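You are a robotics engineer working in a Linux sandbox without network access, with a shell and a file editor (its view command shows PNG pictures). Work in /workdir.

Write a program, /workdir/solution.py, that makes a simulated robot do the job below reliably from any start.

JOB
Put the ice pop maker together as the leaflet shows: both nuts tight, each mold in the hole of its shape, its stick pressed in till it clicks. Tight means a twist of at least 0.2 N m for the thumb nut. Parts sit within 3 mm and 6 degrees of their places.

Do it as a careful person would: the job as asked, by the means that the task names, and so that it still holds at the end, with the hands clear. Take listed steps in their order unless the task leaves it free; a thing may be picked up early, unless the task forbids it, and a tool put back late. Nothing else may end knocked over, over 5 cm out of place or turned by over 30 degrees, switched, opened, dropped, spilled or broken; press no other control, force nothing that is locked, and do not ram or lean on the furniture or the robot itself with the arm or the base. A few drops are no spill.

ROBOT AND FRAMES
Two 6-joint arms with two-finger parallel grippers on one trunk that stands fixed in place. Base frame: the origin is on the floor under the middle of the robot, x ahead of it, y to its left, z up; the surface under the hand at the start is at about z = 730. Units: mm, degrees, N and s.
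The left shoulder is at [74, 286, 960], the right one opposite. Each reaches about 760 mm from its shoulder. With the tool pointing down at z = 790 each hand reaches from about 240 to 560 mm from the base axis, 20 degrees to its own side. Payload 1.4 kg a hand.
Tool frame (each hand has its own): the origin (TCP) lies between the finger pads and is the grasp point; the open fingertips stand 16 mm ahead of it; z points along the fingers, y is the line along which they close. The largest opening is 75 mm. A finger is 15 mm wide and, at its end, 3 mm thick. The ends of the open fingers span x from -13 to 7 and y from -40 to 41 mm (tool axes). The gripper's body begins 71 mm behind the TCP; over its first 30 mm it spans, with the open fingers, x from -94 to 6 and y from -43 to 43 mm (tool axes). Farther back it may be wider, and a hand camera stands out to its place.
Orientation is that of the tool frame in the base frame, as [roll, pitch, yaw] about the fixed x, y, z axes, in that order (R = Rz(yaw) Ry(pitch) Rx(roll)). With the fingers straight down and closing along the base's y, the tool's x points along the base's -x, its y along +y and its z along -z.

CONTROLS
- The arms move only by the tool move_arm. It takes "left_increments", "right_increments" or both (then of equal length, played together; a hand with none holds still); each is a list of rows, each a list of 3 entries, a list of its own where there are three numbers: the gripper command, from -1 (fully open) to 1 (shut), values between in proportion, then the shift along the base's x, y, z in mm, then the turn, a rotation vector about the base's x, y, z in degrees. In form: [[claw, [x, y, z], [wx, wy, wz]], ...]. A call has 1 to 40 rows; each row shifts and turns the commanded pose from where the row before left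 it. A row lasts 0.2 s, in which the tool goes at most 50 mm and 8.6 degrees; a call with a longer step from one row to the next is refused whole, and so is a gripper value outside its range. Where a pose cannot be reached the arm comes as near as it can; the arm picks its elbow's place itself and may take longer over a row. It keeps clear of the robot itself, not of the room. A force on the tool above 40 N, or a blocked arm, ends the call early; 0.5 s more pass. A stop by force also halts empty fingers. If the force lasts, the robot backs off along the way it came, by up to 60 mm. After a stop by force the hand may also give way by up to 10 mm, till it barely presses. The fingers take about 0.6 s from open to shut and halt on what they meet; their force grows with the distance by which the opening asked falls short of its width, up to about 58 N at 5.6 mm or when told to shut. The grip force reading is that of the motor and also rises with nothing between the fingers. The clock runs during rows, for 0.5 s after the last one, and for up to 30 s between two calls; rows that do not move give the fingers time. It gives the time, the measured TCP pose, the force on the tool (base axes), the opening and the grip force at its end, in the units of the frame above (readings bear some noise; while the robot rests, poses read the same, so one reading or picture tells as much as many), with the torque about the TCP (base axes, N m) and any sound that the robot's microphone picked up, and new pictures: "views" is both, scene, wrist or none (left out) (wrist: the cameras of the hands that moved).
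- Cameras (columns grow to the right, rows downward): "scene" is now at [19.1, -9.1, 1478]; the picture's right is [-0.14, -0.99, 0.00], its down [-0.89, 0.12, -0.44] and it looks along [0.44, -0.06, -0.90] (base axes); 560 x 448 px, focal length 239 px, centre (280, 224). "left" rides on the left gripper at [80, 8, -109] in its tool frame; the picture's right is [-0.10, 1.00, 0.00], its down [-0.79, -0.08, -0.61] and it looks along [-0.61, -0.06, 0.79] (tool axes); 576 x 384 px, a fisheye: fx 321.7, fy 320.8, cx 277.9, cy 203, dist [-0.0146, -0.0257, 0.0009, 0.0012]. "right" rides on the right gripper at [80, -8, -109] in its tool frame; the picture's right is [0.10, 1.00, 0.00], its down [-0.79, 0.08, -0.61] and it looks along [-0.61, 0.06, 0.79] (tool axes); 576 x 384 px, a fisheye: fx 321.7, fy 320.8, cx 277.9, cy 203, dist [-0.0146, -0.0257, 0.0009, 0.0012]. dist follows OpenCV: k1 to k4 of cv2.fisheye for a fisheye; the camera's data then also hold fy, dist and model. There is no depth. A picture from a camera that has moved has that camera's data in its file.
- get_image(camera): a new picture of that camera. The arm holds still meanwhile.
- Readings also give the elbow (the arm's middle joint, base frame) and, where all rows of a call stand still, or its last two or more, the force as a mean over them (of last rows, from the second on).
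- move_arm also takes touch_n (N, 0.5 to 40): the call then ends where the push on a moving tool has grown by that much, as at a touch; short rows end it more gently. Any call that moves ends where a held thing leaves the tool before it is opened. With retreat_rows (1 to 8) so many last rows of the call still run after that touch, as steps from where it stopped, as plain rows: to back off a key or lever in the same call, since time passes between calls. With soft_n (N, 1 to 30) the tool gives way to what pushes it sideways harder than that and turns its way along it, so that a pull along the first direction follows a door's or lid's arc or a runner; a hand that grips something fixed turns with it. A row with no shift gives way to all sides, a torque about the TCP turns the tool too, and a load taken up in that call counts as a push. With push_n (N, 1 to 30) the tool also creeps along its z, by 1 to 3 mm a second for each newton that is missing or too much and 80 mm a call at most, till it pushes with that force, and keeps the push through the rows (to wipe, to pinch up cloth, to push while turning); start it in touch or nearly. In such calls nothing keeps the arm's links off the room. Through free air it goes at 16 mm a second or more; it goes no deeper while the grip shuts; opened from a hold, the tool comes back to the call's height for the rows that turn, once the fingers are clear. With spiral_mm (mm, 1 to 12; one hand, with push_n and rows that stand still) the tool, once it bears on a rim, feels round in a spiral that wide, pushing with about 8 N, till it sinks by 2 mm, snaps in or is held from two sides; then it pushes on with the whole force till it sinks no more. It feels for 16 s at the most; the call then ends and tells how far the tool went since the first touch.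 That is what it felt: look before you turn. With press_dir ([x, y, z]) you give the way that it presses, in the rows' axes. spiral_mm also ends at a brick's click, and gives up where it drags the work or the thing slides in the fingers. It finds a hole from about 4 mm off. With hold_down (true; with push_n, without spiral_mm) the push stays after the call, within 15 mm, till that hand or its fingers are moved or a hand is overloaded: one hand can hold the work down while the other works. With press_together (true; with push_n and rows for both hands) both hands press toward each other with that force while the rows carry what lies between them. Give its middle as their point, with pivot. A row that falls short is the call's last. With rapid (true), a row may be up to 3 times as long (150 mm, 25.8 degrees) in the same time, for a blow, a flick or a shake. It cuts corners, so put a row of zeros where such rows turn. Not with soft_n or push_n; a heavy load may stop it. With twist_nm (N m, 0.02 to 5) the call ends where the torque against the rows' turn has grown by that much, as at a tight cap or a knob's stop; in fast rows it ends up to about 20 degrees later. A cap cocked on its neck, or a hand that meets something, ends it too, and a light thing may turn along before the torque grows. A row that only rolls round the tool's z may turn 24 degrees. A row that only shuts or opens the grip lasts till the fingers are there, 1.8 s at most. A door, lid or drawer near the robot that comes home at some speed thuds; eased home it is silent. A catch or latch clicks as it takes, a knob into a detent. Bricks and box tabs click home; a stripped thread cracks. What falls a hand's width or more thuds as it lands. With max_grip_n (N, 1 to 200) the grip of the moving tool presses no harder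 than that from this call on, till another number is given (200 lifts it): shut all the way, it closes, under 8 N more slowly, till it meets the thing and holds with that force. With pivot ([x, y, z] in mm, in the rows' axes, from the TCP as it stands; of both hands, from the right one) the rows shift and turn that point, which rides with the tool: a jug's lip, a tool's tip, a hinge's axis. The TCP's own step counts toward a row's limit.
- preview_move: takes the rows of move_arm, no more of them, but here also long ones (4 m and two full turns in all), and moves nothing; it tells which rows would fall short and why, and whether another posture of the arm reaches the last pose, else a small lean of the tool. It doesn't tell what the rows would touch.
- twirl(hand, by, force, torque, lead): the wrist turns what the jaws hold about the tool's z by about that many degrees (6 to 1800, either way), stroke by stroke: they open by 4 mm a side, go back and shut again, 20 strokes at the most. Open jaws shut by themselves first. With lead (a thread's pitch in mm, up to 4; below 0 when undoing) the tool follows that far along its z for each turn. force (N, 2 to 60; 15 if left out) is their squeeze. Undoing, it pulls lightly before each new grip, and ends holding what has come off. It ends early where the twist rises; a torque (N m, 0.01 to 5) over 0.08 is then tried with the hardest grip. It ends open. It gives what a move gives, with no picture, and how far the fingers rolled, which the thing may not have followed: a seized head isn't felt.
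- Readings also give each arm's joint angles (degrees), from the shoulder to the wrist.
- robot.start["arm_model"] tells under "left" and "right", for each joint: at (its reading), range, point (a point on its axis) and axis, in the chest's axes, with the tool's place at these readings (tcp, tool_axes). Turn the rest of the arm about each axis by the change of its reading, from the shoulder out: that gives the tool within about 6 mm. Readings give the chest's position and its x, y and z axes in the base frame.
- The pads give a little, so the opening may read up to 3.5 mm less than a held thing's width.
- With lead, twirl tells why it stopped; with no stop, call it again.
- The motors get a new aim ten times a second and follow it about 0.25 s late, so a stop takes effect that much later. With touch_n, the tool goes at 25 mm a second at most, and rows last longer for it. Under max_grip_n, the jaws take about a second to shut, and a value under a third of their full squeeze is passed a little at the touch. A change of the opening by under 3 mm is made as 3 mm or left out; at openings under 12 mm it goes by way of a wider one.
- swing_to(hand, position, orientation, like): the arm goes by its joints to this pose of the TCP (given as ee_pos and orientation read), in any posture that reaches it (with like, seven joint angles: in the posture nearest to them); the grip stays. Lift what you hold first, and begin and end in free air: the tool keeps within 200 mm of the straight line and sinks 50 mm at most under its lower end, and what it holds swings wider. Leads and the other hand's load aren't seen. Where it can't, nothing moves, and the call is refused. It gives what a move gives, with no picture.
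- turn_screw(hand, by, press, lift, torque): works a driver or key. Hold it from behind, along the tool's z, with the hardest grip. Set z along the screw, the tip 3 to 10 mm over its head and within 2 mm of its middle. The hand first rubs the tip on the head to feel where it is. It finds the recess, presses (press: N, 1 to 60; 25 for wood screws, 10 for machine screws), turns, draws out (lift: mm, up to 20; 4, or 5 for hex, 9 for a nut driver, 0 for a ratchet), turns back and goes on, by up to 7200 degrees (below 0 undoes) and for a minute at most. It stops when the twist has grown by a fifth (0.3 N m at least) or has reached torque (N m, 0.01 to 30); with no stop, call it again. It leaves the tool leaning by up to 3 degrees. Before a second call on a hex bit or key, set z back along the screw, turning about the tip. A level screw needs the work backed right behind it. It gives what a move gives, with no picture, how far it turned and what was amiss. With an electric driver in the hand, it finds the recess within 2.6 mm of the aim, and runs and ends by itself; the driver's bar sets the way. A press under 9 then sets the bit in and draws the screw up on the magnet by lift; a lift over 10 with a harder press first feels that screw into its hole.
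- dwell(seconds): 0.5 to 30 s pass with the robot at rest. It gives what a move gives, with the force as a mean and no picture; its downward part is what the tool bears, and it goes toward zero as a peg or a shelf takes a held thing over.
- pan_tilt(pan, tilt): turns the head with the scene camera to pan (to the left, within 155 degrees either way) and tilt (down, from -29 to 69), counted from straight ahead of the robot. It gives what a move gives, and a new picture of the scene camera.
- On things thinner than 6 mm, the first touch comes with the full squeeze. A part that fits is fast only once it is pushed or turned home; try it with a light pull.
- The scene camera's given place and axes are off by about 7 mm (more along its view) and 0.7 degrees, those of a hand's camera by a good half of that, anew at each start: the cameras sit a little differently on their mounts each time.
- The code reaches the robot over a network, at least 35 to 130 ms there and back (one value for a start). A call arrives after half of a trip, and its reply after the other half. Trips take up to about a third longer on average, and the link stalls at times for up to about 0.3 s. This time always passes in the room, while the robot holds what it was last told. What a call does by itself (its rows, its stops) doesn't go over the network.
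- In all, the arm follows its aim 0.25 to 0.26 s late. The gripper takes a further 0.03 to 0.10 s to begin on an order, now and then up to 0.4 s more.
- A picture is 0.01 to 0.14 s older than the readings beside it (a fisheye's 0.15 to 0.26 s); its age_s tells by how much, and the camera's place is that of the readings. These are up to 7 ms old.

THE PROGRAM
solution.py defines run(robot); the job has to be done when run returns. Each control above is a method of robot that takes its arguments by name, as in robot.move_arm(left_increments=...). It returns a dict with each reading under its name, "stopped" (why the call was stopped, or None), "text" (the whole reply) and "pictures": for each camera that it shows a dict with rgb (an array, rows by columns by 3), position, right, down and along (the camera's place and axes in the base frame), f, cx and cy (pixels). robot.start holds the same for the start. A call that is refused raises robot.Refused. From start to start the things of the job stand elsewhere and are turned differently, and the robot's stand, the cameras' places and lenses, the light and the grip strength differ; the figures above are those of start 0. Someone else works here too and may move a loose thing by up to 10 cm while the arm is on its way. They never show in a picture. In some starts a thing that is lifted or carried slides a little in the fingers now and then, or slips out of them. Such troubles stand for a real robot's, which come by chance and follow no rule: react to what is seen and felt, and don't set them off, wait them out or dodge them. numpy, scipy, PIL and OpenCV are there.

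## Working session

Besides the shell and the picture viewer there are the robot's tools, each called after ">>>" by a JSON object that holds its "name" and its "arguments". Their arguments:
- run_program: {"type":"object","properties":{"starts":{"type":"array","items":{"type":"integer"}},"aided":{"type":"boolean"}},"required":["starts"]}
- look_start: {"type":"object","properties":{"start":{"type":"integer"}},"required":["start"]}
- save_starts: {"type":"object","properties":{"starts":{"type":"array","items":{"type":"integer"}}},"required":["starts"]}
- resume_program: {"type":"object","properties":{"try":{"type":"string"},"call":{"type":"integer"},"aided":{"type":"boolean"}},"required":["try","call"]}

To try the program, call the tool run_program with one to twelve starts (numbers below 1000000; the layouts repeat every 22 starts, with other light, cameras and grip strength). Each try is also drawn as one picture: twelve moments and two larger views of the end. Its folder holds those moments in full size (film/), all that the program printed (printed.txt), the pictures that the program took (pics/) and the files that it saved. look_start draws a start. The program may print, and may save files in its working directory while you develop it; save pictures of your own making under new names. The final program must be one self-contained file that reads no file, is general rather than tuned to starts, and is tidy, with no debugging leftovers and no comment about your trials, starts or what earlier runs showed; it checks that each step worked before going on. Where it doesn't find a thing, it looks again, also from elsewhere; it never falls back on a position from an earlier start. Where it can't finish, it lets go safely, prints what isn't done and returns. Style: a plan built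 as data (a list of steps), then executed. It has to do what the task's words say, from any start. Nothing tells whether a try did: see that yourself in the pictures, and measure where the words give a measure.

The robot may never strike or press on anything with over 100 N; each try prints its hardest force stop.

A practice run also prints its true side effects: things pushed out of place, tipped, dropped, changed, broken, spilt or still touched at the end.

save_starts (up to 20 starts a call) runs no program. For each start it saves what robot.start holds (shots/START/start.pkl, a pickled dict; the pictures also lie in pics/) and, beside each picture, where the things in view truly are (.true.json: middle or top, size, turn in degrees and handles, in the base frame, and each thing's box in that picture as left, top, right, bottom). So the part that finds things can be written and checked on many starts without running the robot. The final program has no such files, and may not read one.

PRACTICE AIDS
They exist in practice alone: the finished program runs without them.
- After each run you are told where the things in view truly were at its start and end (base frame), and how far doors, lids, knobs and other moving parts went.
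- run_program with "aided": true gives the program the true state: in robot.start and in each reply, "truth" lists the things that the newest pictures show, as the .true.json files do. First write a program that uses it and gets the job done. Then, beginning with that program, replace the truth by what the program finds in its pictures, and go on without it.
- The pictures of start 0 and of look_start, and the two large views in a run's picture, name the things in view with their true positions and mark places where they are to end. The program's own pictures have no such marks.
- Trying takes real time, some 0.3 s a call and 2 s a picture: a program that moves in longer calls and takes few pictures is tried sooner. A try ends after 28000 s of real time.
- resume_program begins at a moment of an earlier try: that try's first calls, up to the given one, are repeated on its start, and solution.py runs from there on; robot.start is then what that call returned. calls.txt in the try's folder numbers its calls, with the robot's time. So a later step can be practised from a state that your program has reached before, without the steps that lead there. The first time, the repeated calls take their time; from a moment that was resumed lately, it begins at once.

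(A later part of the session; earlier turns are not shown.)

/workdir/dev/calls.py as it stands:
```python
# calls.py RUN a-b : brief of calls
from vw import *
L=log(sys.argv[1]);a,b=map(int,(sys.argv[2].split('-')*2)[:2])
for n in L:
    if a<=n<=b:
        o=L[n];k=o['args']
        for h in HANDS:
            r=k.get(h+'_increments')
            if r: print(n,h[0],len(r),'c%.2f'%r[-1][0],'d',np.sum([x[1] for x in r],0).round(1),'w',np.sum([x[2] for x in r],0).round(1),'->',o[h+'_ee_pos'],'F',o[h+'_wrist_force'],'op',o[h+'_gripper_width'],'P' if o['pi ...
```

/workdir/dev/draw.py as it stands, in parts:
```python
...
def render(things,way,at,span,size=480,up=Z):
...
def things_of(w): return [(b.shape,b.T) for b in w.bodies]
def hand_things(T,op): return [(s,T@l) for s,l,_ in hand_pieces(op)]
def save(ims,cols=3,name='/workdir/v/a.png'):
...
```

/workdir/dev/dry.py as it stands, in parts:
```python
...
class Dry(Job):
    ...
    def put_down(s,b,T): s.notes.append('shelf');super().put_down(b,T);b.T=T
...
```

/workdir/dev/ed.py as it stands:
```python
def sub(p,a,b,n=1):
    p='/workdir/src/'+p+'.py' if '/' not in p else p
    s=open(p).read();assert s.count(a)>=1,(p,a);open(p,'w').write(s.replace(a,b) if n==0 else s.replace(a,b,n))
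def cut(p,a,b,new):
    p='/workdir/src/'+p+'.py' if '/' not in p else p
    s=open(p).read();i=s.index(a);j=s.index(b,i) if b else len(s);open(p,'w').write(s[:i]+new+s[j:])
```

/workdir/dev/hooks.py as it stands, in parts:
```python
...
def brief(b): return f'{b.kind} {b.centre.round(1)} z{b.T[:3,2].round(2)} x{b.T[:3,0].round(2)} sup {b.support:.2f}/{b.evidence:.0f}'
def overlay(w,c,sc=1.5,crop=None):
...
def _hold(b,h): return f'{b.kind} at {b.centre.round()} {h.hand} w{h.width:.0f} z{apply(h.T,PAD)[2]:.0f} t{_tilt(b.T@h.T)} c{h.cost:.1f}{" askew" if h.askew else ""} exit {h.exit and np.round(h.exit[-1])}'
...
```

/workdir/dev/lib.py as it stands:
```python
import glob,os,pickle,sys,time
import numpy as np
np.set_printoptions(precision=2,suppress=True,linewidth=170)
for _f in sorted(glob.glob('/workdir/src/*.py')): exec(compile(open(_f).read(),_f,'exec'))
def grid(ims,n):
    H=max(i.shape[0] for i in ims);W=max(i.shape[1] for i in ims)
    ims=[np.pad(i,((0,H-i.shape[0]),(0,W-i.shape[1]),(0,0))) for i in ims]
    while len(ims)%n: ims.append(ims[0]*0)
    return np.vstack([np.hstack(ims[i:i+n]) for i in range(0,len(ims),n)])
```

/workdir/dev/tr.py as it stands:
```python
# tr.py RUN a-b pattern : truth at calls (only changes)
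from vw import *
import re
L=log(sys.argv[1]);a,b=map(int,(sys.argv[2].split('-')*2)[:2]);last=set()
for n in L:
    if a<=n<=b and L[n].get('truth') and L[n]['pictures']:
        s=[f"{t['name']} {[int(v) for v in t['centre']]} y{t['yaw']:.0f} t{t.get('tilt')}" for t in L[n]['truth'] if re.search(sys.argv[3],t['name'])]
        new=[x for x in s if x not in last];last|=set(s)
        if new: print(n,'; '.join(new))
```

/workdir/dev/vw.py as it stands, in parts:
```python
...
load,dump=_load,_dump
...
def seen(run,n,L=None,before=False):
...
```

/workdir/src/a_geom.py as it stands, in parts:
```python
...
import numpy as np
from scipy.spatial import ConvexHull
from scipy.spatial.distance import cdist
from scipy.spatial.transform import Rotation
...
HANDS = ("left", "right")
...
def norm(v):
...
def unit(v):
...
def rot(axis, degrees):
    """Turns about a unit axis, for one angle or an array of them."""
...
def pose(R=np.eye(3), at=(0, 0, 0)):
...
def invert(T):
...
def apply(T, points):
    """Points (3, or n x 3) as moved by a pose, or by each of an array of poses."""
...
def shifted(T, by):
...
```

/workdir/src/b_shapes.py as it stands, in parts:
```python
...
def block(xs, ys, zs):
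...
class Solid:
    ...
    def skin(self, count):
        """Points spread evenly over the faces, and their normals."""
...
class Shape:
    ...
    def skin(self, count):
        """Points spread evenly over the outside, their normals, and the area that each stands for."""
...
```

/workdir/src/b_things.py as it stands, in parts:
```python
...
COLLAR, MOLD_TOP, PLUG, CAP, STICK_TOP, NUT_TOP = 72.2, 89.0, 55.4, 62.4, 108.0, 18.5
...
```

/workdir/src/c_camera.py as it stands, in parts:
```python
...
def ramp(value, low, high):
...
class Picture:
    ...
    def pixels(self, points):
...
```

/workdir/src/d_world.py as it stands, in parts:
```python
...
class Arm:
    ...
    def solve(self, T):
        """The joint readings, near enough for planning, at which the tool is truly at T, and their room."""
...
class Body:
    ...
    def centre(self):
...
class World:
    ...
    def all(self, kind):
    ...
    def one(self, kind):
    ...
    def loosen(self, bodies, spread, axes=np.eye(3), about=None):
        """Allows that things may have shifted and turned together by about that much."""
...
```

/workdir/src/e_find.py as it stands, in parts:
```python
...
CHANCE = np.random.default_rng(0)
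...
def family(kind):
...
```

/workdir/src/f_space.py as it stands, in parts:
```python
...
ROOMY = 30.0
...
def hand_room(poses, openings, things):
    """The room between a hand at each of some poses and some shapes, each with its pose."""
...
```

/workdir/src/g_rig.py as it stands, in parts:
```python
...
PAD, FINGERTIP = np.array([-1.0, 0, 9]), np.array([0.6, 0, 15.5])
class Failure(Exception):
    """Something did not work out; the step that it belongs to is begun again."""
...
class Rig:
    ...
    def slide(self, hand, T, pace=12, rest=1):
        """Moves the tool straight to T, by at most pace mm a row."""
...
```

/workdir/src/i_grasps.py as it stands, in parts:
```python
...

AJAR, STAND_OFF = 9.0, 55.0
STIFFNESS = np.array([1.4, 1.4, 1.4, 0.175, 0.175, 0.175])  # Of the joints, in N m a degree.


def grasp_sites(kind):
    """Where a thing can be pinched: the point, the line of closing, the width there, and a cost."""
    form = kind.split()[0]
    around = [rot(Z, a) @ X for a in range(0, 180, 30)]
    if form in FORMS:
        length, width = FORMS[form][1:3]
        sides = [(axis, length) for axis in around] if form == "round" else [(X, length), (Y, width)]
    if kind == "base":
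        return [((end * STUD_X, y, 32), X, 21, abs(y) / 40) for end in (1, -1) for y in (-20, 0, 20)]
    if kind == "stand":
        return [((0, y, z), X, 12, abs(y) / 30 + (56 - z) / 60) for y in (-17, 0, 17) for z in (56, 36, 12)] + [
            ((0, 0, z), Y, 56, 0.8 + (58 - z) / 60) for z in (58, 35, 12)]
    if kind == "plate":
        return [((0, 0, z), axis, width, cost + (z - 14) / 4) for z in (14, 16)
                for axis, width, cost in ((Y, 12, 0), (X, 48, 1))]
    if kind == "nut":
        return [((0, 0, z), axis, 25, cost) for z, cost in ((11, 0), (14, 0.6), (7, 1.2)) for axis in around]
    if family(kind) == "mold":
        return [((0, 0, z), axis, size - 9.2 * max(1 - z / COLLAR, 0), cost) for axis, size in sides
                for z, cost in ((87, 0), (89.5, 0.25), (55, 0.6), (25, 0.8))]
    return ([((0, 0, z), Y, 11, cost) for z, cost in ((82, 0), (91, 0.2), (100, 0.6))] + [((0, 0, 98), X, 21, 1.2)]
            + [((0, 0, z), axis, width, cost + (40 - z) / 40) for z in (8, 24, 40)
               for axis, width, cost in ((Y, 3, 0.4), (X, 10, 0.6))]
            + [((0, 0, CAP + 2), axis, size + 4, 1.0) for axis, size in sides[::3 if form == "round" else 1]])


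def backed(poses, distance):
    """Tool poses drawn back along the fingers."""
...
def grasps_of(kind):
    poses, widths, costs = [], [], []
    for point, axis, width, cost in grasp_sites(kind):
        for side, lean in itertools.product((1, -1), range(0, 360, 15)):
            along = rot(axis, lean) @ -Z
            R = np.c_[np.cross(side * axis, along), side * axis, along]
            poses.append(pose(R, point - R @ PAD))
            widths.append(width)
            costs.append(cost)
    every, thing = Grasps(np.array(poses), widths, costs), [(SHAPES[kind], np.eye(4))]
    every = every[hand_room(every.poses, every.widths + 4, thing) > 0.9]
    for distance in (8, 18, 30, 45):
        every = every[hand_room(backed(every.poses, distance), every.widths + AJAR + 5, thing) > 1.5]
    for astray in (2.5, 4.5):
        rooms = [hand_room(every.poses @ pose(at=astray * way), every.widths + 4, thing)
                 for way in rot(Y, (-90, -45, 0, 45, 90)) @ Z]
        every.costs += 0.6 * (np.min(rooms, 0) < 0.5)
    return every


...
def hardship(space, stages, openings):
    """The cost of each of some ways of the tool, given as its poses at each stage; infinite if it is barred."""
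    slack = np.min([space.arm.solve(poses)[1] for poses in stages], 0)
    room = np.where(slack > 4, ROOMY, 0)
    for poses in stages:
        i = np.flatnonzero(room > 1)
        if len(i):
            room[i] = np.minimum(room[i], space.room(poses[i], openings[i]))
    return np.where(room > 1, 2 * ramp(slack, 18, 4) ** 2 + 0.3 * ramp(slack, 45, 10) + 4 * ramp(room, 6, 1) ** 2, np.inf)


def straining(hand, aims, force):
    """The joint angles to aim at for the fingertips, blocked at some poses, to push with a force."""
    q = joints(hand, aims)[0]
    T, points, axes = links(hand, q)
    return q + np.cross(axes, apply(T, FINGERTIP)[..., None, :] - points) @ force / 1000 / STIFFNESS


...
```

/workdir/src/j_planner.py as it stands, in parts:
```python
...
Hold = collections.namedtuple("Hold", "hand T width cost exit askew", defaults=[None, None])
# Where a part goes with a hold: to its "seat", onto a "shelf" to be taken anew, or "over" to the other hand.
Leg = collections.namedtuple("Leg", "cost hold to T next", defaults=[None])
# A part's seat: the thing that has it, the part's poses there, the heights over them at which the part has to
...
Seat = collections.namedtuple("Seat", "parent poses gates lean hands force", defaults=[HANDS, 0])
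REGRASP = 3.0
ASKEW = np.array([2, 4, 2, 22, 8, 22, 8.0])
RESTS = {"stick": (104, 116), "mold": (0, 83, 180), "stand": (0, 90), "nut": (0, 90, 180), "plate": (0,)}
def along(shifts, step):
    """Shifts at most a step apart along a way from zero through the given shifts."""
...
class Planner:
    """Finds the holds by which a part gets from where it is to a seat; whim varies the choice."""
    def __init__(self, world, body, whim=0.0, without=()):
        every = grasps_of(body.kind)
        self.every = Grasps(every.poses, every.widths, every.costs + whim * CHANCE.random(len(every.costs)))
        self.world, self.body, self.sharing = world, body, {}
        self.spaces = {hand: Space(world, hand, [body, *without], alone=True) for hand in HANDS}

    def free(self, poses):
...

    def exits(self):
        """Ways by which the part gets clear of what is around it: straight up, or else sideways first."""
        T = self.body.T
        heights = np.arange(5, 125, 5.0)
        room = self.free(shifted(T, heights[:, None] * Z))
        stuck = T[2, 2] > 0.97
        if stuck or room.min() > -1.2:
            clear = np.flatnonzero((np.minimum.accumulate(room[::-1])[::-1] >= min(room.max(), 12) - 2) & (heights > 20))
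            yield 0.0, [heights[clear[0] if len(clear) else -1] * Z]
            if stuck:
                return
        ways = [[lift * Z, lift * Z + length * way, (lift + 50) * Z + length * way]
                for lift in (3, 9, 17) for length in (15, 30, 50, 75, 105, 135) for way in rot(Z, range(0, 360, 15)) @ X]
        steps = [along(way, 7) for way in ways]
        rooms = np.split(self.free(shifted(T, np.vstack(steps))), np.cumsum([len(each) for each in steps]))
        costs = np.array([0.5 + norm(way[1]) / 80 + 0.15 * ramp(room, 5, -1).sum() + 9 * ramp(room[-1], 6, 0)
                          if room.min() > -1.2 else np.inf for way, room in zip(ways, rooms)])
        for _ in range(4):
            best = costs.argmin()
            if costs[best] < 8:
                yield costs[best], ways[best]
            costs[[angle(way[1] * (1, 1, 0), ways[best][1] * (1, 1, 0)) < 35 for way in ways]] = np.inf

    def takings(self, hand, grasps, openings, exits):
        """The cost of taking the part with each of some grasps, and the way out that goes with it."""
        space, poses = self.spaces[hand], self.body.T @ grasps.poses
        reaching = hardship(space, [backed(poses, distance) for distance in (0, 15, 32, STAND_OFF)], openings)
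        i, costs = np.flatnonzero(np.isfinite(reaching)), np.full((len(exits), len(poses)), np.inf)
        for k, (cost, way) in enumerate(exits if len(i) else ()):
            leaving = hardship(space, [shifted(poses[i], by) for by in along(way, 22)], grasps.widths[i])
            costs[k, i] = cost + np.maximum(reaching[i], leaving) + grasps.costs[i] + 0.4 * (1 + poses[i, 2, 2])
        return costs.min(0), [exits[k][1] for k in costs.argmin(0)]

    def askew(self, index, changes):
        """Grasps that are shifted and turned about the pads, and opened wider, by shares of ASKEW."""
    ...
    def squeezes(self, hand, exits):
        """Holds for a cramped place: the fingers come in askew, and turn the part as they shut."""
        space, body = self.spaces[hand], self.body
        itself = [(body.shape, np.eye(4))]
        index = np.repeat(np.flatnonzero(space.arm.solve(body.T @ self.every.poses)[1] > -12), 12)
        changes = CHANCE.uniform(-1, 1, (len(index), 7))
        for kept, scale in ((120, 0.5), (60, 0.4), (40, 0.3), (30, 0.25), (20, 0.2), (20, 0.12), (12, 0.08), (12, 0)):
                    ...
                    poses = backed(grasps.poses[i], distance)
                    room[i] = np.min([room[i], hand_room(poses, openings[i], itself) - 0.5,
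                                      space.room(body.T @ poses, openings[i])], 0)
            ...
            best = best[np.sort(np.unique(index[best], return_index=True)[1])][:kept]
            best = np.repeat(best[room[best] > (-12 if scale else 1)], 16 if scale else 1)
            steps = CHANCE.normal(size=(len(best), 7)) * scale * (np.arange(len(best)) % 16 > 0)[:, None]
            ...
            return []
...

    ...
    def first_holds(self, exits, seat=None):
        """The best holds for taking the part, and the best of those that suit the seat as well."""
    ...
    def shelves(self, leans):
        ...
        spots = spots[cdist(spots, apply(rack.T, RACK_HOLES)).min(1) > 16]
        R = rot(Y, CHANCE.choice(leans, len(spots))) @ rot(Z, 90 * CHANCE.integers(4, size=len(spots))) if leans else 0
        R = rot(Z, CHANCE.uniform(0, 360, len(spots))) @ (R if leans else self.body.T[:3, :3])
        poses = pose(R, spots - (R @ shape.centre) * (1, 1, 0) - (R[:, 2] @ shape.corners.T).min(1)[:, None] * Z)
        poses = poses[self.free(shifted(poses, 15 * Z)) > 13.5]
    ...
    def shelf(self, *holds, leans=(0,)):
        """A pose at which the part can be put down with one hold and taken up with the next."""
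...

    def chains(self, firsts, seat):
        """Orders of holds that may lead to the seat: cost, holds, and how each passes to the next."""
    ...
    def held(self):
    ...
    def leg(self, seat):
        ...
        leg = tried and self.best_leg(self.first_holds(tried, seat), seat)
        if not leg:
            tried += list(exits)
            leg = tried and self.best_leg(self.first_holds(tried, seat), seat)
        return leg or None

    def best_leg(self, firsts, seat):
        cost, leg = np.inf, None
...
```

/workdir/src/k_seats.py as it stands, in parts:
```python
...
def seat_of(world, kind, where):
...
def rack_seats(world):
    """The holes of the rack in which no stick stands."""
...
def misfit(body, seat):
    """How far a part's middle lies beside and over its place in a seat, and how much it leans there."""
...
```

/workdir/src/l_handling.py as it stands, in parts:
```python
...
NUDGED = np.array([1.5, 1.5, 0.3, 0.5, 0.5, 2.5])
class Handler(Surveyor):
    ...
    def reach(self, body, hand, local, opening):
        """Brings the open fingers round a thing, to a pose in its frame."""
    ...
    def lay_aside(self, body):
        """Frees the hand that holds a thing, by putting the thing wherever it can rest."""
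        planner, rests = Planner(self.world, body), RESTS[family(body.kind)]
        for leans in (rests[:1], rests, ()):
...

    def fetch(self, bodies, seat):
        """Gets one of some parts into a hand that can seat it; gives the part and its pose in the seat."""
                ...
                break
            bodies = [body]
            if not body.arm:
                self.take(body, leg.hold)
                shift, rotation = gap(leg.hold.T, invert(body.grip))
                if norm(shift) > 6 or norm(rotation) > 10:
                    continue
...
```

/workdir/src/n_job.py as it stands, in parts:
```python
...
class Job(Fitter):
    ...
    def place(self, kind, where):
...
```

```bash
cd /workdir/dev; export OMP_NUM_THREADS=1 OPENBLAS_NUM_THREADS=1; for s in 5 18; do grep -v ' low \[' ../runs/028_start$s/out.txt | cut -c1-170 | sed -n '/place left stand #0/,/place top plate/p'; python3 err.py 028_start$s 30-75 stand; python3 tr.py 028_start$s 36-75 'stand' | head -14; done; python3 calls.py 028_start5 36-59; python3 calls.py 028_start18 36-51
```

```text
== [26] t=57.2 cpu=35 place left stand #0
  [26] pinch stand at [ 484. -399.  781.] right w12 z56 t30 c0.1 exit [ 0.  0. 25.]
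  [33] pinch -> opening 11.1
  [36] take -> sup 0.69/62 off plan [-0.4 -0.2 -1.2 -0.7  0.1 -0.9]
  [36] insert t30
  [48] feel_for -> -4.1 [-0.2, -2.7, -0.3]
  [54] feel_for -> 3.5 [0.0, 0.2, -0.5]
  [54] insert -> [2.3 6.5 0.2]
place left stand, attempt 1: the stand does not sit in its place
== [58] t=143.4 cpu=39 place left stand #1
  [58] pinch stand at [440. 105. 798.] left w12 z56 t21 c0.4 exit [ 0.  0. 25.]
  [68] pinch -> opening 11.1
  [71] take -> sup 0.74/71 off plan [ 0.2 -0.4  1.8  0.6  1.6 -0.5]
  [71] insert t16
  [80] feel_for -> -5.0 [1.5, -2.2, -0.5]
  [87] feel_for -> 0.2 [1.8, -1.0, 0.5]
  [87] insert -> [1.3 3.2 0.2]
  [91] set_in -> [ 0.5 -0.   0.1] sup 0.82/79
== [91] t=202.8 cpu=40 place right stand #0
  [91] pinch stand at [ 389. -398.  782.] right w12 z56 t15 c0.0 exit [ 0.  0. 45.]
  [98] pinch -> opening 11.1
  [102] take -> sup 0.77/71 off plan [-2.7  0.  -1.7 -0.7 -1.9 -0.9]
  [102] insert t13
  [111] feel_for -> -2.6 [1.4, 1.2, 0.4]
  [112] insert -> [0.9 2.4 0.3]
  [116] set_in -> [0.5 0.1 0. ] sup 0.77/78
== [116] t=244.9 cpu=42 place top plate #0
38 stand [0.5 0.2 0.6] tilt 2.2 0 sup 0.70/49 sd [0.3 0.7 0.4]
71 stand [1.2 0.5 3.1] tilt 5.4 0 sup 0.74/71 sd [0.2 0.9 0.5]
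73 stand [-0.8  0.6  2.1] tilt 2.3 5 sup 0.81/72 sd [0.2 0.5 0.4]
36 end stand [390, -400, 782] y-90 t0; end stand [484, -400, 807] y-90 t1
38 end stand [441, 102, 823] y-91 t0
58 end stand [440, 103, 794] y-90 t0
71 end stand [439, 103, 821] y-90 t0
73 end stand [438, 104, 820] y-90 t5
== [26] t=57.4 cpu=35 place left stand #0
  [26] pinch stand at [ 485. -394.  781.] right w12 z56 t30 c0.1 exit [ 0.  0. 25.]
  [32] pinch -> opening 11.1
  [35] take -> sup 0.69/74 off plan [ 1.4  0.4 -1.4 -0.2 -0.4  0.4]
  [35] insert t30
  [46] insert -> [1.7 1.3 0.5]
place left stand, attempt 1: the stand does not sit in its place
== [51] t=127.6 cpu=38 place left stand #1
  [51] pinch stand at [437. 108. 797.] left w12 z56 t18 c0.2 exit [ 0.  0. 25.]
  [60] pinch -> opening 11.1
  [63] take -> sup 0.83/69 off plan [-2.1  0.  -0.2 -0.4 -1.7 -0.3]
  [63] insert t13
  [73] feel_for -> -4.6 [1.2, -0.7, 0.3]
  [80] feel_for -> 1.5 [1.6, -1.4, 2.2]
  [80] insert -> [0.6 4.5 0.6]
  [84] set_in -> [ 0.7 -0.1  0.3] sup 0.79/78
== [84] t=187.7 cpu=39 place right stand #0
  [84] pinch stand at [ 390. -394.  782.] right w12 z56 t16 c0.0 exit [ 0.  0. 25.]
  [94] pinch -> opening 11.1
  [97] take -> sup 0.80/73 off plan [-1.7  0.2 -0.3 -0.1 -1.4  0.4]
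  [97] insert t13
  [109] feel_for -> -3.3 [1.5, 1.0, 0.2]
  [110] insert -> [0.7 3.9 0.4]
  [114] set_in -> [0.1 0.  0.1] sup 0.77/78
== [114] t=235.9 cpu=41 place top plate #0
37 stand [-0.4  0.   0.2] tilt 1.9 1 sup 0.61/65 sd [0.2 0.7 0.4]
63 stand [-2.2  0.2  3.8] tilt 1.4 1 sup 0.83/69 sd [0.2 0.4 0.5]
65 stand [-1.9  0.4  3.3] tilt 0.1 1 sup 0.81/68 sd [0.2 0.4 0.5]
37 end stand [390, -400, 782] y-90 t0; end stand [442, 103, 825] y-90 t1
50 end stand [440, 103, 794] y-90 t0
63 end stand [438, 103, 819] y-90 t1
65 end stand [442, 102, 820] y-90 t1
36 r 1 c1.00 d [0. 0. 0.] w [0. 0. 0.] -> [478.4, -397.6, 820.1] F [-0.2, 0.0, -1.6] op 11.1 P  
37 r 29 c1.00 d [-42.5 491.6  11.9] w [-3.2 -0.3 -0.9] -> [440.7, 94.0, 839.4] F [3.7, 6.3, 0.1] op 11.1   
38 r 1 c1.00 d [0. 0. 0.] w [0. 0. 0.] -> [439.4, 94.1, 838.1] F [0.7, 0.4, -1.2] op 11.1 P  
39 r 4 c1.00 d [  1.5  -2.1 -12.9] w [-0.1  2.6 -0.8] -> [439.7, 91.6, 825.8] F [-1.2, -2.3, -0.9] op 11.1   
40 r 2 c1.00 d [0.9 1.7 2.7] w [ 0.8 -0.1  0.1] -> [440.8, 94.1, 826.8] F [-1.6, -1.5, -0.4] op 11.1   
41 r 2 c1.00 d [0.8 0.1 2.3] w [ 0.1 -0.5  0. ] -> [441.4, 94.7, 826.4] F [-0.2, 1.2, -0.5] op 11.1   
42 r 2 c1.00 d [ 0.1 -0.3  1.7] w [-0.2 -0.2  0.2] -> [441.0, 94.1, 827.3] F [1.8, 1.2, -0.4] op 11.1   
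43 r 2 c1.00 d [0.8 0.8 1.1] w [ 0.1 -0.4  0.1] -> [441.2, 94.4, 826.7] F [0.9, 1.9, -1.1] op 11.1   
44 r 2 c1.00 d [-1.5 -0.8  0.7] w [-0.4  0.3  0. ] -> [440.8, 94.3, 831.1] F [3.9, 5.7, -0.3] op 11.1   
45 r 6 c1.00 d [-1.5 -0.3 -9.9] w [-0.5  0.4  0.1] -> [440.1, 94.2, 822.1] F [1.2, 0.9, 0.0] op 11.1   
46 r 5 c1.00 d [-1.9  1.  -8.4] w [-0.4  0.4  0.1] -> [438.9, 95.9, 819.6] F [1.1, 0.4, 0.8] op 11.1   
47 r 12 c1.00 d [ 3.5 -2.   0. ] w [0. 0. 0.] -> [441.0, 94.6, 816.7] F [-2.3, -2.5, -0.3] op 11.1   
48 r 2 c1.00 d [-3.5  2.   0. ] w [0. 0. 0.] -> [439.9, 95.6, 816.8] F [-0.2, -2.7, -0.3] op 11.1   
49 r 12 c1.00 d [ 3.5 -2.   0. ] w [0. 0. 0.] -> [441.4, 94.4, 815.4] F [-3.4, -3.6, 0.6] op 11.1   
50 r 12 c1.00 d [ 1.3 -0.8  0. ] w [0. 0. 0.] -> [441.8, 94.4, 815.9] F [1.2, 1.1, 0.5] op 11.1   
51 r 12 c1.00 d [ 1.3 -0.8  0. ] w [0. 0. 0.] -> [442.3, 94.1, 814.9] F [-3.1, -2.7, -0.4] op 11.1   
52 r 12 c1.00 d [ 1.3 -0.8  0. ] w [0. 0. 0.] -> [442.6, 93.8, 816.5] F [-2.7, -2.7, -0.7] op 11.1   
53 r 12 c1.00 d [ 1.3 -0.8  0. ] w [0. 0. 0.] -> [442.9, 93.7, 815.1] F [-5.5, -5.3, -1.1] op 11.1   
54 r 3 c1.00 d [-8.7  5.   0. ] w [0. 0. 0.] -> [440.3, 95.8, 815.5] F [0.0, 0.2, -0.5] op 11.1   
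55 r 2 c1.00 d [0. 0. 0.] w [0. 0. 0.] -> [440.3, 95.8, 815.5] F [-0.3, -0.8, 0.1] op 11.1   
56 r 2 c0.41 d [0. 0. 0.] w [0. 0. 0.] -> [440.0, 94.4, 816.0] F [1.2, 0.4, 0.0] op 21.9   
57 r 8 c0.41 d [-22.9   1.   47. ] w [-0.  -0.2 -0.1] -> [415.5, 93.3, 857.6] F [2.3, 2.3, 0.8] op 21.9   
58 r 1 c0.41 d [0. 0. 0.] w [0. 0. 0.] -> [415.5, 93.2, 857.4] F [1.9, 1.4, 0.9] op 21.9 P  
59 r 27 c0.41 d [-230.6 -596.2  199.7] w [ -2.1  12.2 -59. ] -> [186.5, -501.6, 1061.2] F [1.6, -1.3, 1.8] op 21.9   
36 r 26 c1.00 d [-48.  507.   12.7] w [0.7 1.7 0.1] -> [437.4, 106.8, 846.3] F [-2.0, -2.7, 0.0] op 11.1   
37 r 1 c1.00 d [0. 0. 0.] w [0. 0. 0.] -> [437.5, 106.8, 846.5] F [-0.6, -1.1, 0.4] op 11.1 P  
38 r 4 c1.00 d [  0.6  -2.9 -13.6] w [-0.5  2.2 -0.5] -> [436.2, 104.6, 832.6] F [-1.0, -0.6, -0.8] op 11.1   
39 r 2 c1.00 d [ 1.8  0.5 -0.1] w [ 0.3 -0.1 -0. ] -> [439.4, 104.1, 832.2] F [-1.1, -1.2, -1.0] op 11.1   
40 r 3 c1.00 d [-4.   4.4  3.3] w [ 0.5 -0.3  0.7] -> [436.7, 106.3, 830.6] F [1.2, 1.2, -0.3] op 11.1   
41 r 2 c1.00 d [-0.4  1.   2.9] w [ 0.1 -0.4  0.1] -> [435.3, 107.5, 833.1] F [2.5, 1.3, 0.3] op 11.1   
42 r 2 c1.00 d [ 1.2 -3.6 -3.9] w [-0.8  0.5 -0.5] -> [435.1, 106.4, 834.2] F [-1.6, -2.2, -0.3] op 11.1   
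43 r 2 c1.00 d [ 2.  -1.3 -2.2] w [-0.   0.  -0.4] -> [437.2, 105.9, 831.6] F [1.1, 1.3, 0.3] op 11.1   
44 r 4 c1.00 d [ 0.8 -1.  -7.3] w [ 0.2 -0.2  0.1] -> [439.1, 106.6, 823.4] F [4.5, 4.9, -1.5] op 11.1   
45 r 4 c1.00 d [-1.1 -0.7 -6.1] w [-0.   0.4  0.2] -> [439.1, 105.8, 817.5] F [-0.8, -0.7, -1.5] op 11.1   
46 r 5 c1.00 d [-0.4  0.3 -9.3] w [-0.1  0.1  0. ] -> [439.4, 106.1, 816.8] F [1.3, 2.2, 2.9] op 11.1   
47 r 3 c1.00 d [0.  0.  3.6] w [0. 0. 0.] -> [439.4, 106.0, 816.9] F [0.6, 0.1, 0.4] op 11.1   
48 r 2 c0.41 d [0. 0. 0.] w [0. 0. 0.] -> [438.1, 105.5, 816.3] F [0.6, 0.4, 0.3] op 22.1   
49 r 8 c0.41 d [-26.3   1.3  47.4] w [-0.  -0.1  0.2] -> [411.6, 103.9, 856.4] F [-3.2, -4.7, -1.0] op 22.1   
50 r 1 c0.41 d [0. 0. 0.] w [0. 0. 0.] -> [411.5, 103.7, 856.6] F [0.0, 0.4, -0.7] op 22.1 P  
51 r 15 c0.41 d [-42.8  -1.2  81.9] w [ 0.  -0.  -0.1] -> [368.9, 103.2, 936.7] F [0.3, -0.9, -1.1] op 22.1   
```

```bash
cd /workdir/dev; export OMP_NUM_THREADS=1 OPENBLAS_NUM_THREADS=1; cat > t64.py <<'E'
from vw import *
ims=[]
for run,n in (('028_start18',50),('028_start5',58),('028_start18',84)):
    w,(p,)=seen(run,n);b=max(w.all('stand'),key=lambda b:b.centre[1]);u=p.pixels(b.centre[None])[0]
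    print(brief(b),misfit(b,seat_of(w,'stand','left')),brief(w.one('base')))
    x0,y0=int(max(u[0]-70,0)),int(max(u[1]-90,0));ims.append(overlay(w,p,3.6,(x0,y0,x0+140,y0+180)))
cv2.imwrite('/workdir/v/a.png',grid(ims,3))
E
python3 t64.py
```

```text
stand [437.1 108.3 797.3] z[-0.05 -0.01  1.  ] x[0.   1.   0.01] sup 0.54/74 (np.float64(2.441888609233295), np.float64(3.333292832517344), 2.9701191104662343) base [439.7  -9.3 747.4] z[ 0. -0.  1.] x[-0.  1.  0.] sup 0.81/205
stand [439.6 104.8 798.1] z[-0.1  -0.01  0.99] x[-0.03  1.    0.  ] sup 0.67/76 (np.float64(0.393777122447492), np.float64(4.276214558988187), 6.012114149422741) base [439.7 -13.6 747.4] z[0. 0. 1.] x[-0.  1. -0.] sup 0.80/208
stand [437.  108.6 795.4] z[0.02 0.01 1.  ] x[ 0.    1.   -0.01] sup 0.79/78 (np.float64(2.7192840050440044), np.float64(1.4525028445995076), 1.0502668224762381) base [440.   -9.4 747.4] z[0. 0. 1.] x[-0.  1. -0.] sup 0.85/251
```

View /workdir/v/a.png

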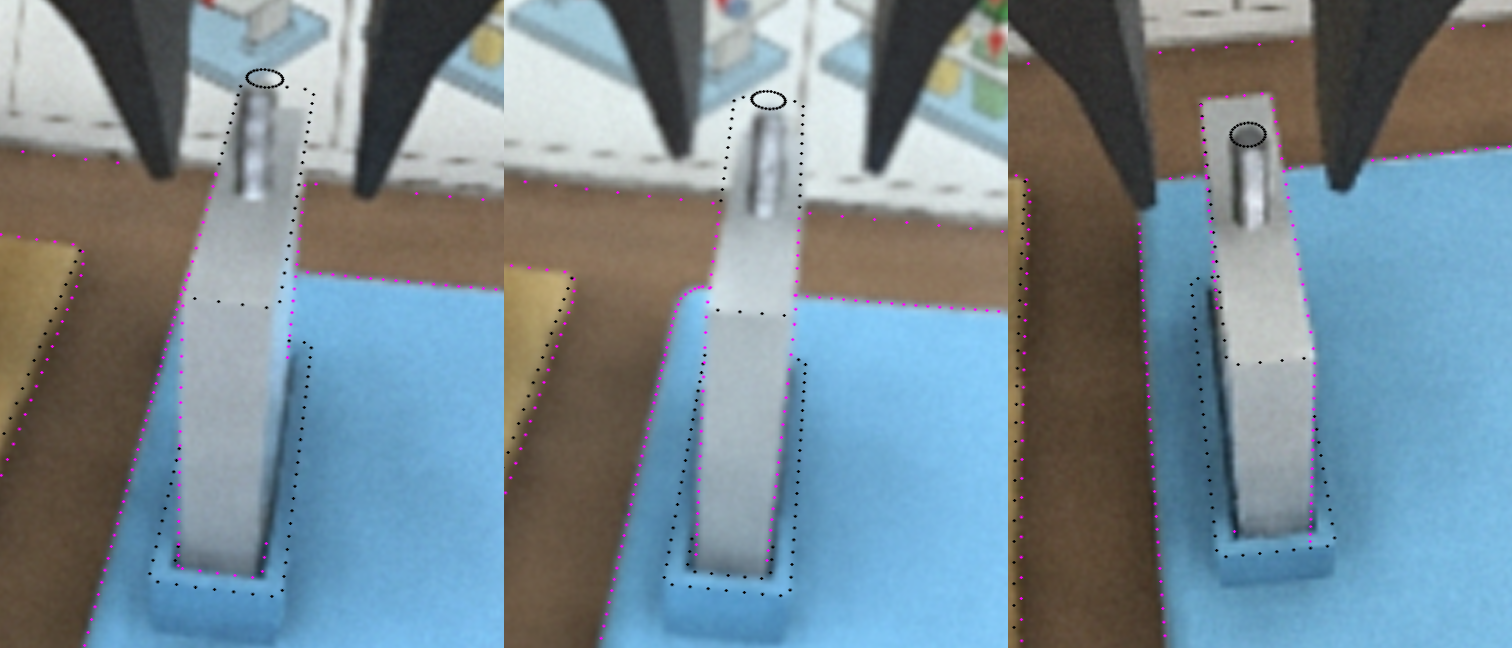

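```bash
cd /workdir/dev; export OMP_NUM_THREADS=1 OPENBLAS_NUM_THREADS=1; cp -r ../src /tmp/src_ctx8; python3 - <<'E'
from ed import *
sub('a_geom','from scipy.spatial import ConvexHull\n','from scipy.sparse import coo_matrix\nfrom scipy.sparse.csgraph import dijkstra\nfrom scipy.spatial import ConvexHull, cKDTree\n')
# grasps
sub('i_grasps','''        return [((0, 0, z), axis, 25, cost) for z, cost in ((11, 0), (14, 0.6), (7, 1.2)) for axis in around]
''','''        return [((0, 0, z), axis, 25, cost) for z, cost in ((11, 0), (14, 0.6), (7, 1.2)) for axis in around] + [
            ((0, 0, NUT_TOP / 2), Z, NUT_TOP, 1.5)]
''')
sub('i_grasps','for z in (8, 24, 40)','for z in (2, 10, 24, 40)')
sub('i_grasps','along = rot(axis, lean) @ -Z','along = rot(axis, lean) @ (X if axis[2] else -Z)')
cut('i_grasps','    room = np.where(slack > 4, ROOMY, 0)','def straining','''    room = np.where(slack > 4, ROOMY, BRUSHING)
    for poses in stages:
        i = np.flatnonzero(room > BRUSHING)
        if len(i):
            room[i] = np.minimum(room[i], space.room(poses[i], openings[i]))
    costs = 2 * ramp(slack, 18, 4) ** 2 + 0.3 * ramp(slack, 45, 10) + 4 * ramp(room, 6, 1) ** 2
    return np.where(room > BRUSHING, costs + 6 * ramp(room, 1, BRUSHING), np.inf)


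''')
sub('i_grasps','AJAR, STAND_OFF = 9.0, 55.0\n','AJAR, STAND_OFF = 9.0, 55.0\nBRUSHING = -1.2  # The least room with which things get past each other, for the arms are soft.\n')
cut('j_planner','    def exits(self):','    def takings','''    def exits(self):
        """Ways by which the part gets clear of what is around it, with their costs; straight up comes first."""
        T = self.body.T
        heights = np.arange(5, 125, 5.0)
        room = self.free(shifted(T, heights[:, None] * Z))
        socketed = T[2, 2] > 0.97 and room[0] < BRUSHING
        if socketed or room.min() > BRUSHING:
            clear = np.flatnonzero((np.minimum.accumulate(room[::-1])[::-1] >= min(room.max(), 12) - 2) & (heights > 20))
            yield 0.0, [heights[clear[0] if len(clear) else -1] * Z]
        if not socketed:
            yield from self.detours()

    def detours(self):
        """The shortest free ways, on a lattice of shifts, by which the part gets out to various sides and up."""
        across, lifts = np.arange(-140, 141, 7.0), np.array([2, 5, 8, 11, 14, 18, 24, 31, 38, 45, 52, 59.0])
        shifts = block(across, across, lifts)
        room, start = self.free(shifted(self.body.T, shifts)), norm(shifts).argmin()
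        pairs = cKDTree(block(*map(range, map(len, (across, across, lifts))))).query_pairs(1.8, output_type="ndarray")
        pairs = pairs[room[pairs].min(1) > min(BRUSHING, room[start] - 0.3)]
        lengths = norm(shifts[pairs[:, 0]] - shifts[pairs[:, 1]]) * (1 + 2.5 * ramp(room[pairs].min(1), 5, -1))
        graph = coo_matrix((lengths / 120, pairs.T), (len(shifts),) * 2)
        costs, before = dijkstra(graph, False, start, return_predecessors=True)
        costs[(shifts[:, 2] < lifts[-1]) | (room < 6)] = np.inf
        while costs.min() < 8:
            way = [costs.argmin()]
            while way[-1] != start:
                way.append(before[way[-1]])
            yield costs.min(), list(shifts[way[::-1]])
            costs[norm(shifts - shifts[way[0]]) < 20 + 0.3 * norm(shifts[way[0], :2])] = np.inf

''')
sub('j_planner','''        if not leg:
            tried += list(exits)
            leg = tried and self.best_leg(self.first_holds(tried, seat), seat)
        return leg or None
''','''        if not leg or leg.cost > DEAR:
            tried += list(itertools.islice(exits, 10))
            firsts = self.first_holds(tried, seat) if tried else []
            legs = [leg, self.best_leg(firsts, seat), self.aside(firsts)]
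            leg = min(filter(None, legs), key=lambda leg: leg.cost, default=None)
        return leg

    def aside(self, firsts):
        """A leg that only takes the part out of a cramped place, to where it lies more in the open."""
        for hold in sorted(firsts, key=lambda hold: hold.cost)[:3]:
            T = self.resting_place(hold)
            if T is not None:
                return Leg(hold.cost + DEAR, hold, "shelf", T)
        return None
''')
sub('j_planner','REGRASP = 3.0\n','REGRASP, DEAR = 3.0, 12.0\n')
sub('j_planner','''    def chains(self''','''    def resting_place(self, hold):
        """A pose at which the part can be put down with a hold: upright if it may be, else as it may lie."""
        rests = RESTS[family(self.body.kind)]
        places = (self.shelf(hold, leans=leans) for leans in (rests[:1], rests, ()))
        return next((T for T in places if T is not None), None)

    def chains(self''')
cut('j_planner','        R = rot(Y, CHANCE.choice(leans','        poses = pose(R, spots','''        R = self.body.T[:3, :3]
        if leans:
            R = rot(Y, CHANCE.choice(leans, len(spots))) @ rot(Z, 90 * CHANCE.integers(4, size=len(spots)))
        R = rot(Z, CHANCE.uniform(0, 360, len(spots))) @ R
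''')
cut('l_handling','        planner, rests = Planner','    def fetch','''        planner = Planner(self.world, body)
        T = planner.resting_place(planner.held())
        if T is None:
            raise Failure(f"there is no place to put the {body.kind} down")
        self.put_down(body, T)

''')
sub('j_planner','room[best] > (-12 if scale else 1)','room[best] > (-12 if scale else BRUSHING)')
sub('j_planner','hand_room(poses, openings[i], itself) - 0.5','hand_room(poses, openings[i], itself) - 1')
E
python3 t60.py
```

```text
6_screw_left_nut
nut [ 314.8 -370.8  747.9] z[0.04 0.03 1.  ] x[ 0.16 -0.99  0.02] sup 0.83/85 exits [(0.0, array([ 0.,  0., 75.])), (np.float64(0.6), array([-7.,  0., 59.])), (np.float64(0.7), array([-28.,  -7.,  59.])), (np.float64(0.7), array([-14.,  21.,  59.])), (np.float64(0.7), array([ -7., -28.,  59.])), (np.float64(0.8), array([-42.,  21.,  59.])), (np.float64(0.8), array([-7., 49., 59.])), (np.float64(0.8), array([-35., -35.,  59.])), (np.float64(0.8), array([ 21., -35.,  59.])), (np.float64(0.9), array([-63.,  -7.,  59.])), (np.float64(0.9), array([ -7., -63.,  59.])), (np.float64(0.9), array([-42.,  56.,  59.])), (np.float64(1.0), array([-63., -56.,  59.])), (np.float64(1.0), array([ 35., -70.,  59.])), (np.float64(1.0), array([-7., 84., 59.])), (np.float64(1.0), array([-84.,  28.,  59.])), (np.float64(1.1), array([ 63., -35.,  59.])), (np.float64(1.2), array([-105.,  -14.,   59.])), (np.float64(1.2), array([-84.,  77.,  59.])), (np.float64(1.2), array([-28., -98.,  59.])), (np.float64(1.3), array([  21., -112.,   59.])), (np.float64(1.4), array([-98., -91.,  59.])), (np.float64(1.4), array([ 77., -84.,  59.])), (np.float64(1.4), array([-42., 119.,  59.])), (np.float64(1.5), array([-133.,   35.,   59.])), (np.float64(1.5), array([105.,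 -35.,  59.])), (np.float64(1.7), array([ -63., -140.,   59.])), (np.float64(1.7), array([-126.,  112.,   59.])), (np.float64(1.7), array([  70., -140.,   59.])), (np.float64(1.9), array([133., -84.,  59.])), (np.float64(1.9), array([-133., -140.,   59.]))]
  left reach 15 of 912 best rooms [-46.74 -49.62 -49.74 -52.62] [(np.float64(25.0), 14, 75), (np.float64(25.0), 14, 76), (np.float64(25.0), 11, 75), (np.float64(25.0), 11, 76)]
  right reach 178 of 912 best rooms [-2.03 -2.13 -2.21 -2.74] [(np.float64(25.0), 7, 12), (np.float64(25.0), 11, 12), (np.float64(25.0), 14, 12), (np.float64(25.0), 7, 42)]
  holds 0
21_screw_left_nut
nut [ 222.7 -309.   745.5] z[-0.98  0.19  0.  ] x[-0.06 -0.29 -0.95] sup 0.78/107 exits [(0.0, array([ 0.,  0., 25.])), (np.float64(0.5), array([ 0.,  0., 59.])), (np.float64(0.5), array([-21.,   0.,  59.])), (np.float64(0.5), array([  0., -21.,  59.])), (np.float64(0.5), array([ 0., 21., 59.])), (np.float64(0.5), array([21.,  0., 59.])), (np.float64(0.6), array([-28., -28.,  59.])), (np.float64(0.6), array([-28.,  28.,  59.])), (np.float64(0.6), array([ 28., -28.,  59.])), (np.float64(0.6), array([28., 28., 59.])), (np.float64(0.7), array([  0., -49.,  59.])), (np.float64(0.7), array([ 0., 49., 59.])), (np.float64(0.8), array([-35., -63.,  59.])), (np.float64(0.8), array([-35.,  63.,  59.])), (np.float64(0.8), array([35., 63., 59.])), (np.float64(0.8), array([ 28., -70.,  59.])), (np.float64(0.9), array([70., 35., 59.])), (np.float64(0.9), array([ 0., 91., 59.])), (np.float64(1.0), array([ -7., -98.,  59.])), (np.float64(1.2), array([63., 98., 59.])), (np.float64(1.3), array([119.,  35.,  59.])), (np.float64(1.3), array([-35., 126.,  59.])), (np.float64(1.4), array([  28., -133.,   59.])), (np.float64(1.4), array([ -42., -133.,   59.]))]
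  left reach 98 of 912 best rooms [ -0.84 -23.1  -31.61 -31.63] [(np.float64(18.5), 9, 47), (np.float64(18.5), 9, 62), (np.float64(25.0), 7, 78), (np.float64(25.0), 11, 78)]
  right reach 199 of 912 best rooms [2.26 2.24 1.6  0.71] [(np.float64(18.5), 9, 32), (np.float64(18.5), 9, 17), (np.float64(18.5), 9, 2), (np.float64(18.5), 9, 13)]
  holds 15
     nut at [ 223. -309.  746.] right w18 z9 t17 c3.5 askew exit [ 0.  0. 25.]
     nut at [ 223. -309.  746.] right w18 z9 t32 c3.9 exit [ 0.  0. 25.]
     nut at [ 223. -309.  746.] right w18 z9 t17 c4.0 exit [ 0.  0. 25.]
     nut at [ 223. -309.  746.] right w18 z9 t47 c4.0 askew exit [ 0.  0. 25.]
14_plug_near_round_stick
round stick [ 434.1 -189.4  764.3] z[ 0.48 -0.71 -0.51] x[-0.2   0.48 -0.85] sup 0.68/49 exits [(np.float64(2.2), array([-105.,   98.,   59.])), (np.float64(2.7), array([119.,  98.,  59.])), (np.float64(3.1), array([140.,  35.,  59.])), (np.float64(3.7), array([140., -35.,  59.])), (np.float64(3.9), array([-140.,  -77.,   59.])), (np.float64(3.9), array([   0., -119.,   59.])), (np.float64(4.2), array([133., -98.,  59.])), (np.float64(4.3), array([ -56., -119.,   59.])), (np.float64(4.3), array([  56., -119.,   59.])), (np.float64(4.5), array([-112., -140.,   59.]))]
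  left reach 87 of 465 best rooms [-1.81 -2.   -2.02 -3.25] [(np.float64(3.0), 2, 29), (np.float64(3.0), 10, 29), (np.float64(3.0), 24, 29), (np.float64(3.0), 2, 44)]
  right reach 90 of 465 best rooms [-1.46 -1.7  -1.79 -1.81] [(np.float64(3.0), 10, 5), (np.float64(3.0), 10, 15), (np.float64(3.0), 10, 5), (np.float64(3.0), 2, 29)]
  holds 0
17_plug_near_square_stick
square stick [ 199.4 -208.4  762.2] z[-0.78 -0.43 -0.45] x[-0.39 -0.23  0.89] sup 0.74/257 exits [(np.float64(0.8), array([21., 42., 59.])), (np.float64(0.9), array([21., 77., 59.])), (np.float64(1.0), array([56., 49., 59.])), (np.float64(1.2), array([63., 91., 59.])), (np.float64(1.4), array([ 21., 126.,  59.])), (np.float64(1.8), array([  21., -140.,   59.]))]
  left reach 21 of 463 best rooms [ -8.35 -20.01 -20.54 -20.65] [(np.float64(40.0), 64, 18), (np.float64(40.0), 64, 71), (np.float64(40.0), 64, 76), (np.float64(10.0), 40, 71)]
  right reach 36 of 463 best rooms [-0.86 -1.94 -2.41 -3.27] [(np.float64(3.0), 2, 3), (np.float64(3.0), 2, 12), (np.float64(3.0), 40, 3), (np.float64(3.0), 40, 18)]
  holds 11
     square stick at [ 199. -208.  762.] right w3 z2 t3 c7.8 askew exit [21. 42. 59.]
     square stick at [ 199. -208.  762.] left w3 z2 t18 c8.1 askew exit [21. 42. 59.]
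     square stick at [ 199. -208.  762.] right w3 z2 t12 c8.3 askew exit [21. 42. 59.]
     square stick at [ 199. -208.  762.] left w3 z2 t12 c8.9 askew exit [21. 42. 59.]
```

```bash
cd /workdir/dev; export OMP_NUM_THREADS=1 OPENBLAS_NUM_THREADS=1; python3 - <<'E'
from ed import *
sub('j_planner','''            leg = min(filter(None, legs), key=lambda leg: leg.cost, default=None)
        return leg
''','''            leg = min(filter(None, legs), key=lambda leg: leg.cost, default=None)
        return leg or self.nudge()
''')
sub('j_planner','''    def best_leg(self''','''    def prospect(self, by):
        """What it would cost to take the part straight up, if it lay shifted by so much."""
        other = copy.copy(self)
        other.body = copy.copy(self.body)
        other.body.T = shifted(self.body.T, by)
        costs = [other.takings(hand, self.every, self.every.widths + AJAR, [(0, [45 * Z])])[0].min() for hand in HANDS]
        return min(*costs, DEAR) + 6 * ramp(self.free(shifted(other.body.T, along([90 * Z], 15))).min(), 3, -3)

    def pushes(self, by, count=4000):
        """For each hand that can, the best pose from which its fingertips push the part along by so much."""
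        body, way = self.body, unit(by)
        points, normals, _ = body.shape.skin(400)
        points, middle = apply(body.T, points), apply(body.T, points.mean(0))
        aside = abs((points - middle) @ np.cross(Z, way))
        rear = np.flatnonzero((normals @ body.T[:3, :3].T @ way < -0.6) & (points[:, 2] < middle[2] + 4) & (aside < 15))
        if len(rear):
            i, R = CHANCE.choice(rear, count), Rotation.random(count, CHANCE).as_matrix()
            R = np.where(R[:, 2:, 2:] > 0, R * (-1, 1, -1), R)
            poses = pose(R, points[i] - CHANCE.uniform(7, 13, (count, 1)) * way - R @ FINGERTIP)
            for hand, space in self.spaces.items():
                k = np.flatnonzero(np.minimum(space.arm.solve(poses)[1], space.arm.solve(shifted(poses, by))[1]) > 4)
                for stage in (poses, backed(poses, 15), backed(poses, 35)):
                    k = k[hand_room(stage[k], PUSHING, [(body.shape, body.T)]) > 2.5] if len(k) else k
                if len(k):
                    stages = [poses[k], *(shifted(poses[k], step) for step in along([by + 5 * way], 20))]
                    stages += [backed(end, distance) for end in (stages[0], stages[-1]) for distance in (20, STAND_OFF)]
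                    costs = hardship(space, stages, np.full(len(k), PUSHING)) + aside[i[k]] / 5
                    if np.isfinite(costs.min()):
                        yield Hold(hand, invert(body.T) @ poses[k[costs.argmin()]], PUSHING, costs.min(), [by + 5 * way])

    def nudge(self):
        """A leg that pushes a part, which no hand can take, along the table to a better place."""
        goals, edge = [], self.world.table[0, 0] + 10 + self.body.shape.radius
        for way, length in itertools.product(rot(Z, range(0, 360, 15)) @ X, (25, 50, 80)):
            steps = along([length * way], 8)
            safe = way[0] > -0.01 or self.body.centre[0] + length * way[0] > edge
            if safe and self.free(shifted(self.body.T, steps + 2 * Z)).min() > BRUSHING:
                goals.append((self.prospect(length * way) + length / 60 + self.whim * CHANCE.random(), length * way))
        legs = (Leg(2 * DEAR + cost + hold.cost, hold, "nudge", None)
                for cost, by in sorted(goals, key=lambda goal: goal[0]) for hold in self.pushes(by))
        return min(itertools.islice(legs, 6), key=lambda leg: leg.cost, default=None)

    def best_leg(self''')
sub('j_planner','REGRASP, DEAR = 3.0, 12.0\n','REGRASP, DEAR, PUSHING = 3.0, 12.0, 6.0\n')
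sub('j_planner','self.world, self.body, self.sharing = world, body, {}','self.world, self.body, self.whim, self.sharing = world, body, whim, {}')
sub('j_planner','''# Where a part goes with a hold: to its "seat", onto a "shelf" to be taken anew, or "over" to the other hand.
''','''# Where a part goes with a hold: to its "seat", onto a "shelf" to be taken anew, "over" to the other hand,
# or along the table by a "nudge".
''')
sub('l_handling','''    def fetch(self''','''    def nudge(self, body, hold):
        """Pushes a thing along with the fingertips, after which it has to be found anew."""
        arm, (by,) = self.arms[hold.hand], hold.exit
        self.reach(body, hold.hand, hold.T, hold.width)
        start = arm.T
        for step in along([by], 20):
            self.slide(hold.hand, shifted(start, step), pace=4)
        body.T, body.doubted = shifted(body.T, (arm.T - start)[:3, 3] * (1, 1, 0) - 5 * unit(by)), True
        self.world.loosen([body], 4 * NUDGED)
        self.slide(hold.hand, shifted(arm.T, -5 * unit(by)))
        self.slide(hold.hand, backed(arm.T, 50), pace=8)
        raise Failure(f"the {body.kind} had to be pushed into the open")

    def fetch(self''')
sub('l_handling','''            bodies = [body]
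            if not body.arm:
''','''            bodies = [body]
            if leg.to == "nudge":
                self.nudge(body, leg.hold)
            if not body.arm:
''')
E
cat > t65.py <<'E'
from draw import *
from vw import _hold
ims=[]
for f,kind,where in (('/tmp/fail6_screw_left_nut.pkl','nut','left'),('/tmp/fail21_screw_left_nut.pkl','nut','left'),('worlds/14.pkl','round stick',None),('/tmp/fail17_plug_near_square_stick.pkl','square stick','near')):
    w=load(f);b=[b for b in w.all(kind) if not b.home]
    b=max(b,key=lambda b:b.centre[0]);seat=seat_of(w,kind,where) if where else rack_seats(w)[0]
    t=time.time();leg=Planner(w,b).leg(seat);print(f,'%.0fs'%(time.time()-t),leg and (round(leg.cost,1),leg.to,_hold(b,leg.hold)))
    if leg:
        h=leg.hold;P=b.T@(h.askew[0] if h.askew else h.T);th=things_of(w)+hand_things(P,h.askew[1] if h.askew else h.width+AJAR*(leg.to!='nudge'))
        ims+=[render(th,(0,1,-.05) if where else (1,0,-.1),b.centre+70*Z,340,400),render(th,(.5,.3,-1),b.centre+30*Z,340,400)]
save(ims,4)
E
python3 t65.py
```

```text
/tmp/fail6_screw_left_nut.pkl 21s (np.float64(15.6), 'shelf', 'nut at [ 315. -371.  748.] right w25 z14 t12 c12.6 askew exit [ 0.  0. 75.]')
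/tmp/fail21_screw_left_nut.pkl 15s (np.float64(9.3), 'over', 'nut at [ 223. -309.  746.] right w18 z9 t32 c3.6 askew exit [ 0.  0. 25.]')
worlds/14.pkl 31s (np.float64(18.8), 'over', 'round stick at [ 434. -189.  764.] left w10 z2 t65 c15.6 askew exit [ 7. 98. 59.]')
/tmp/fail17_plug_near_square_stick.pkl 21s (np.float64(11.0), 'over', 'square stick at [ 199. -208.  762.] right w3 z2 t3 c7.6 askew exit [21. 42. 59.]')
```

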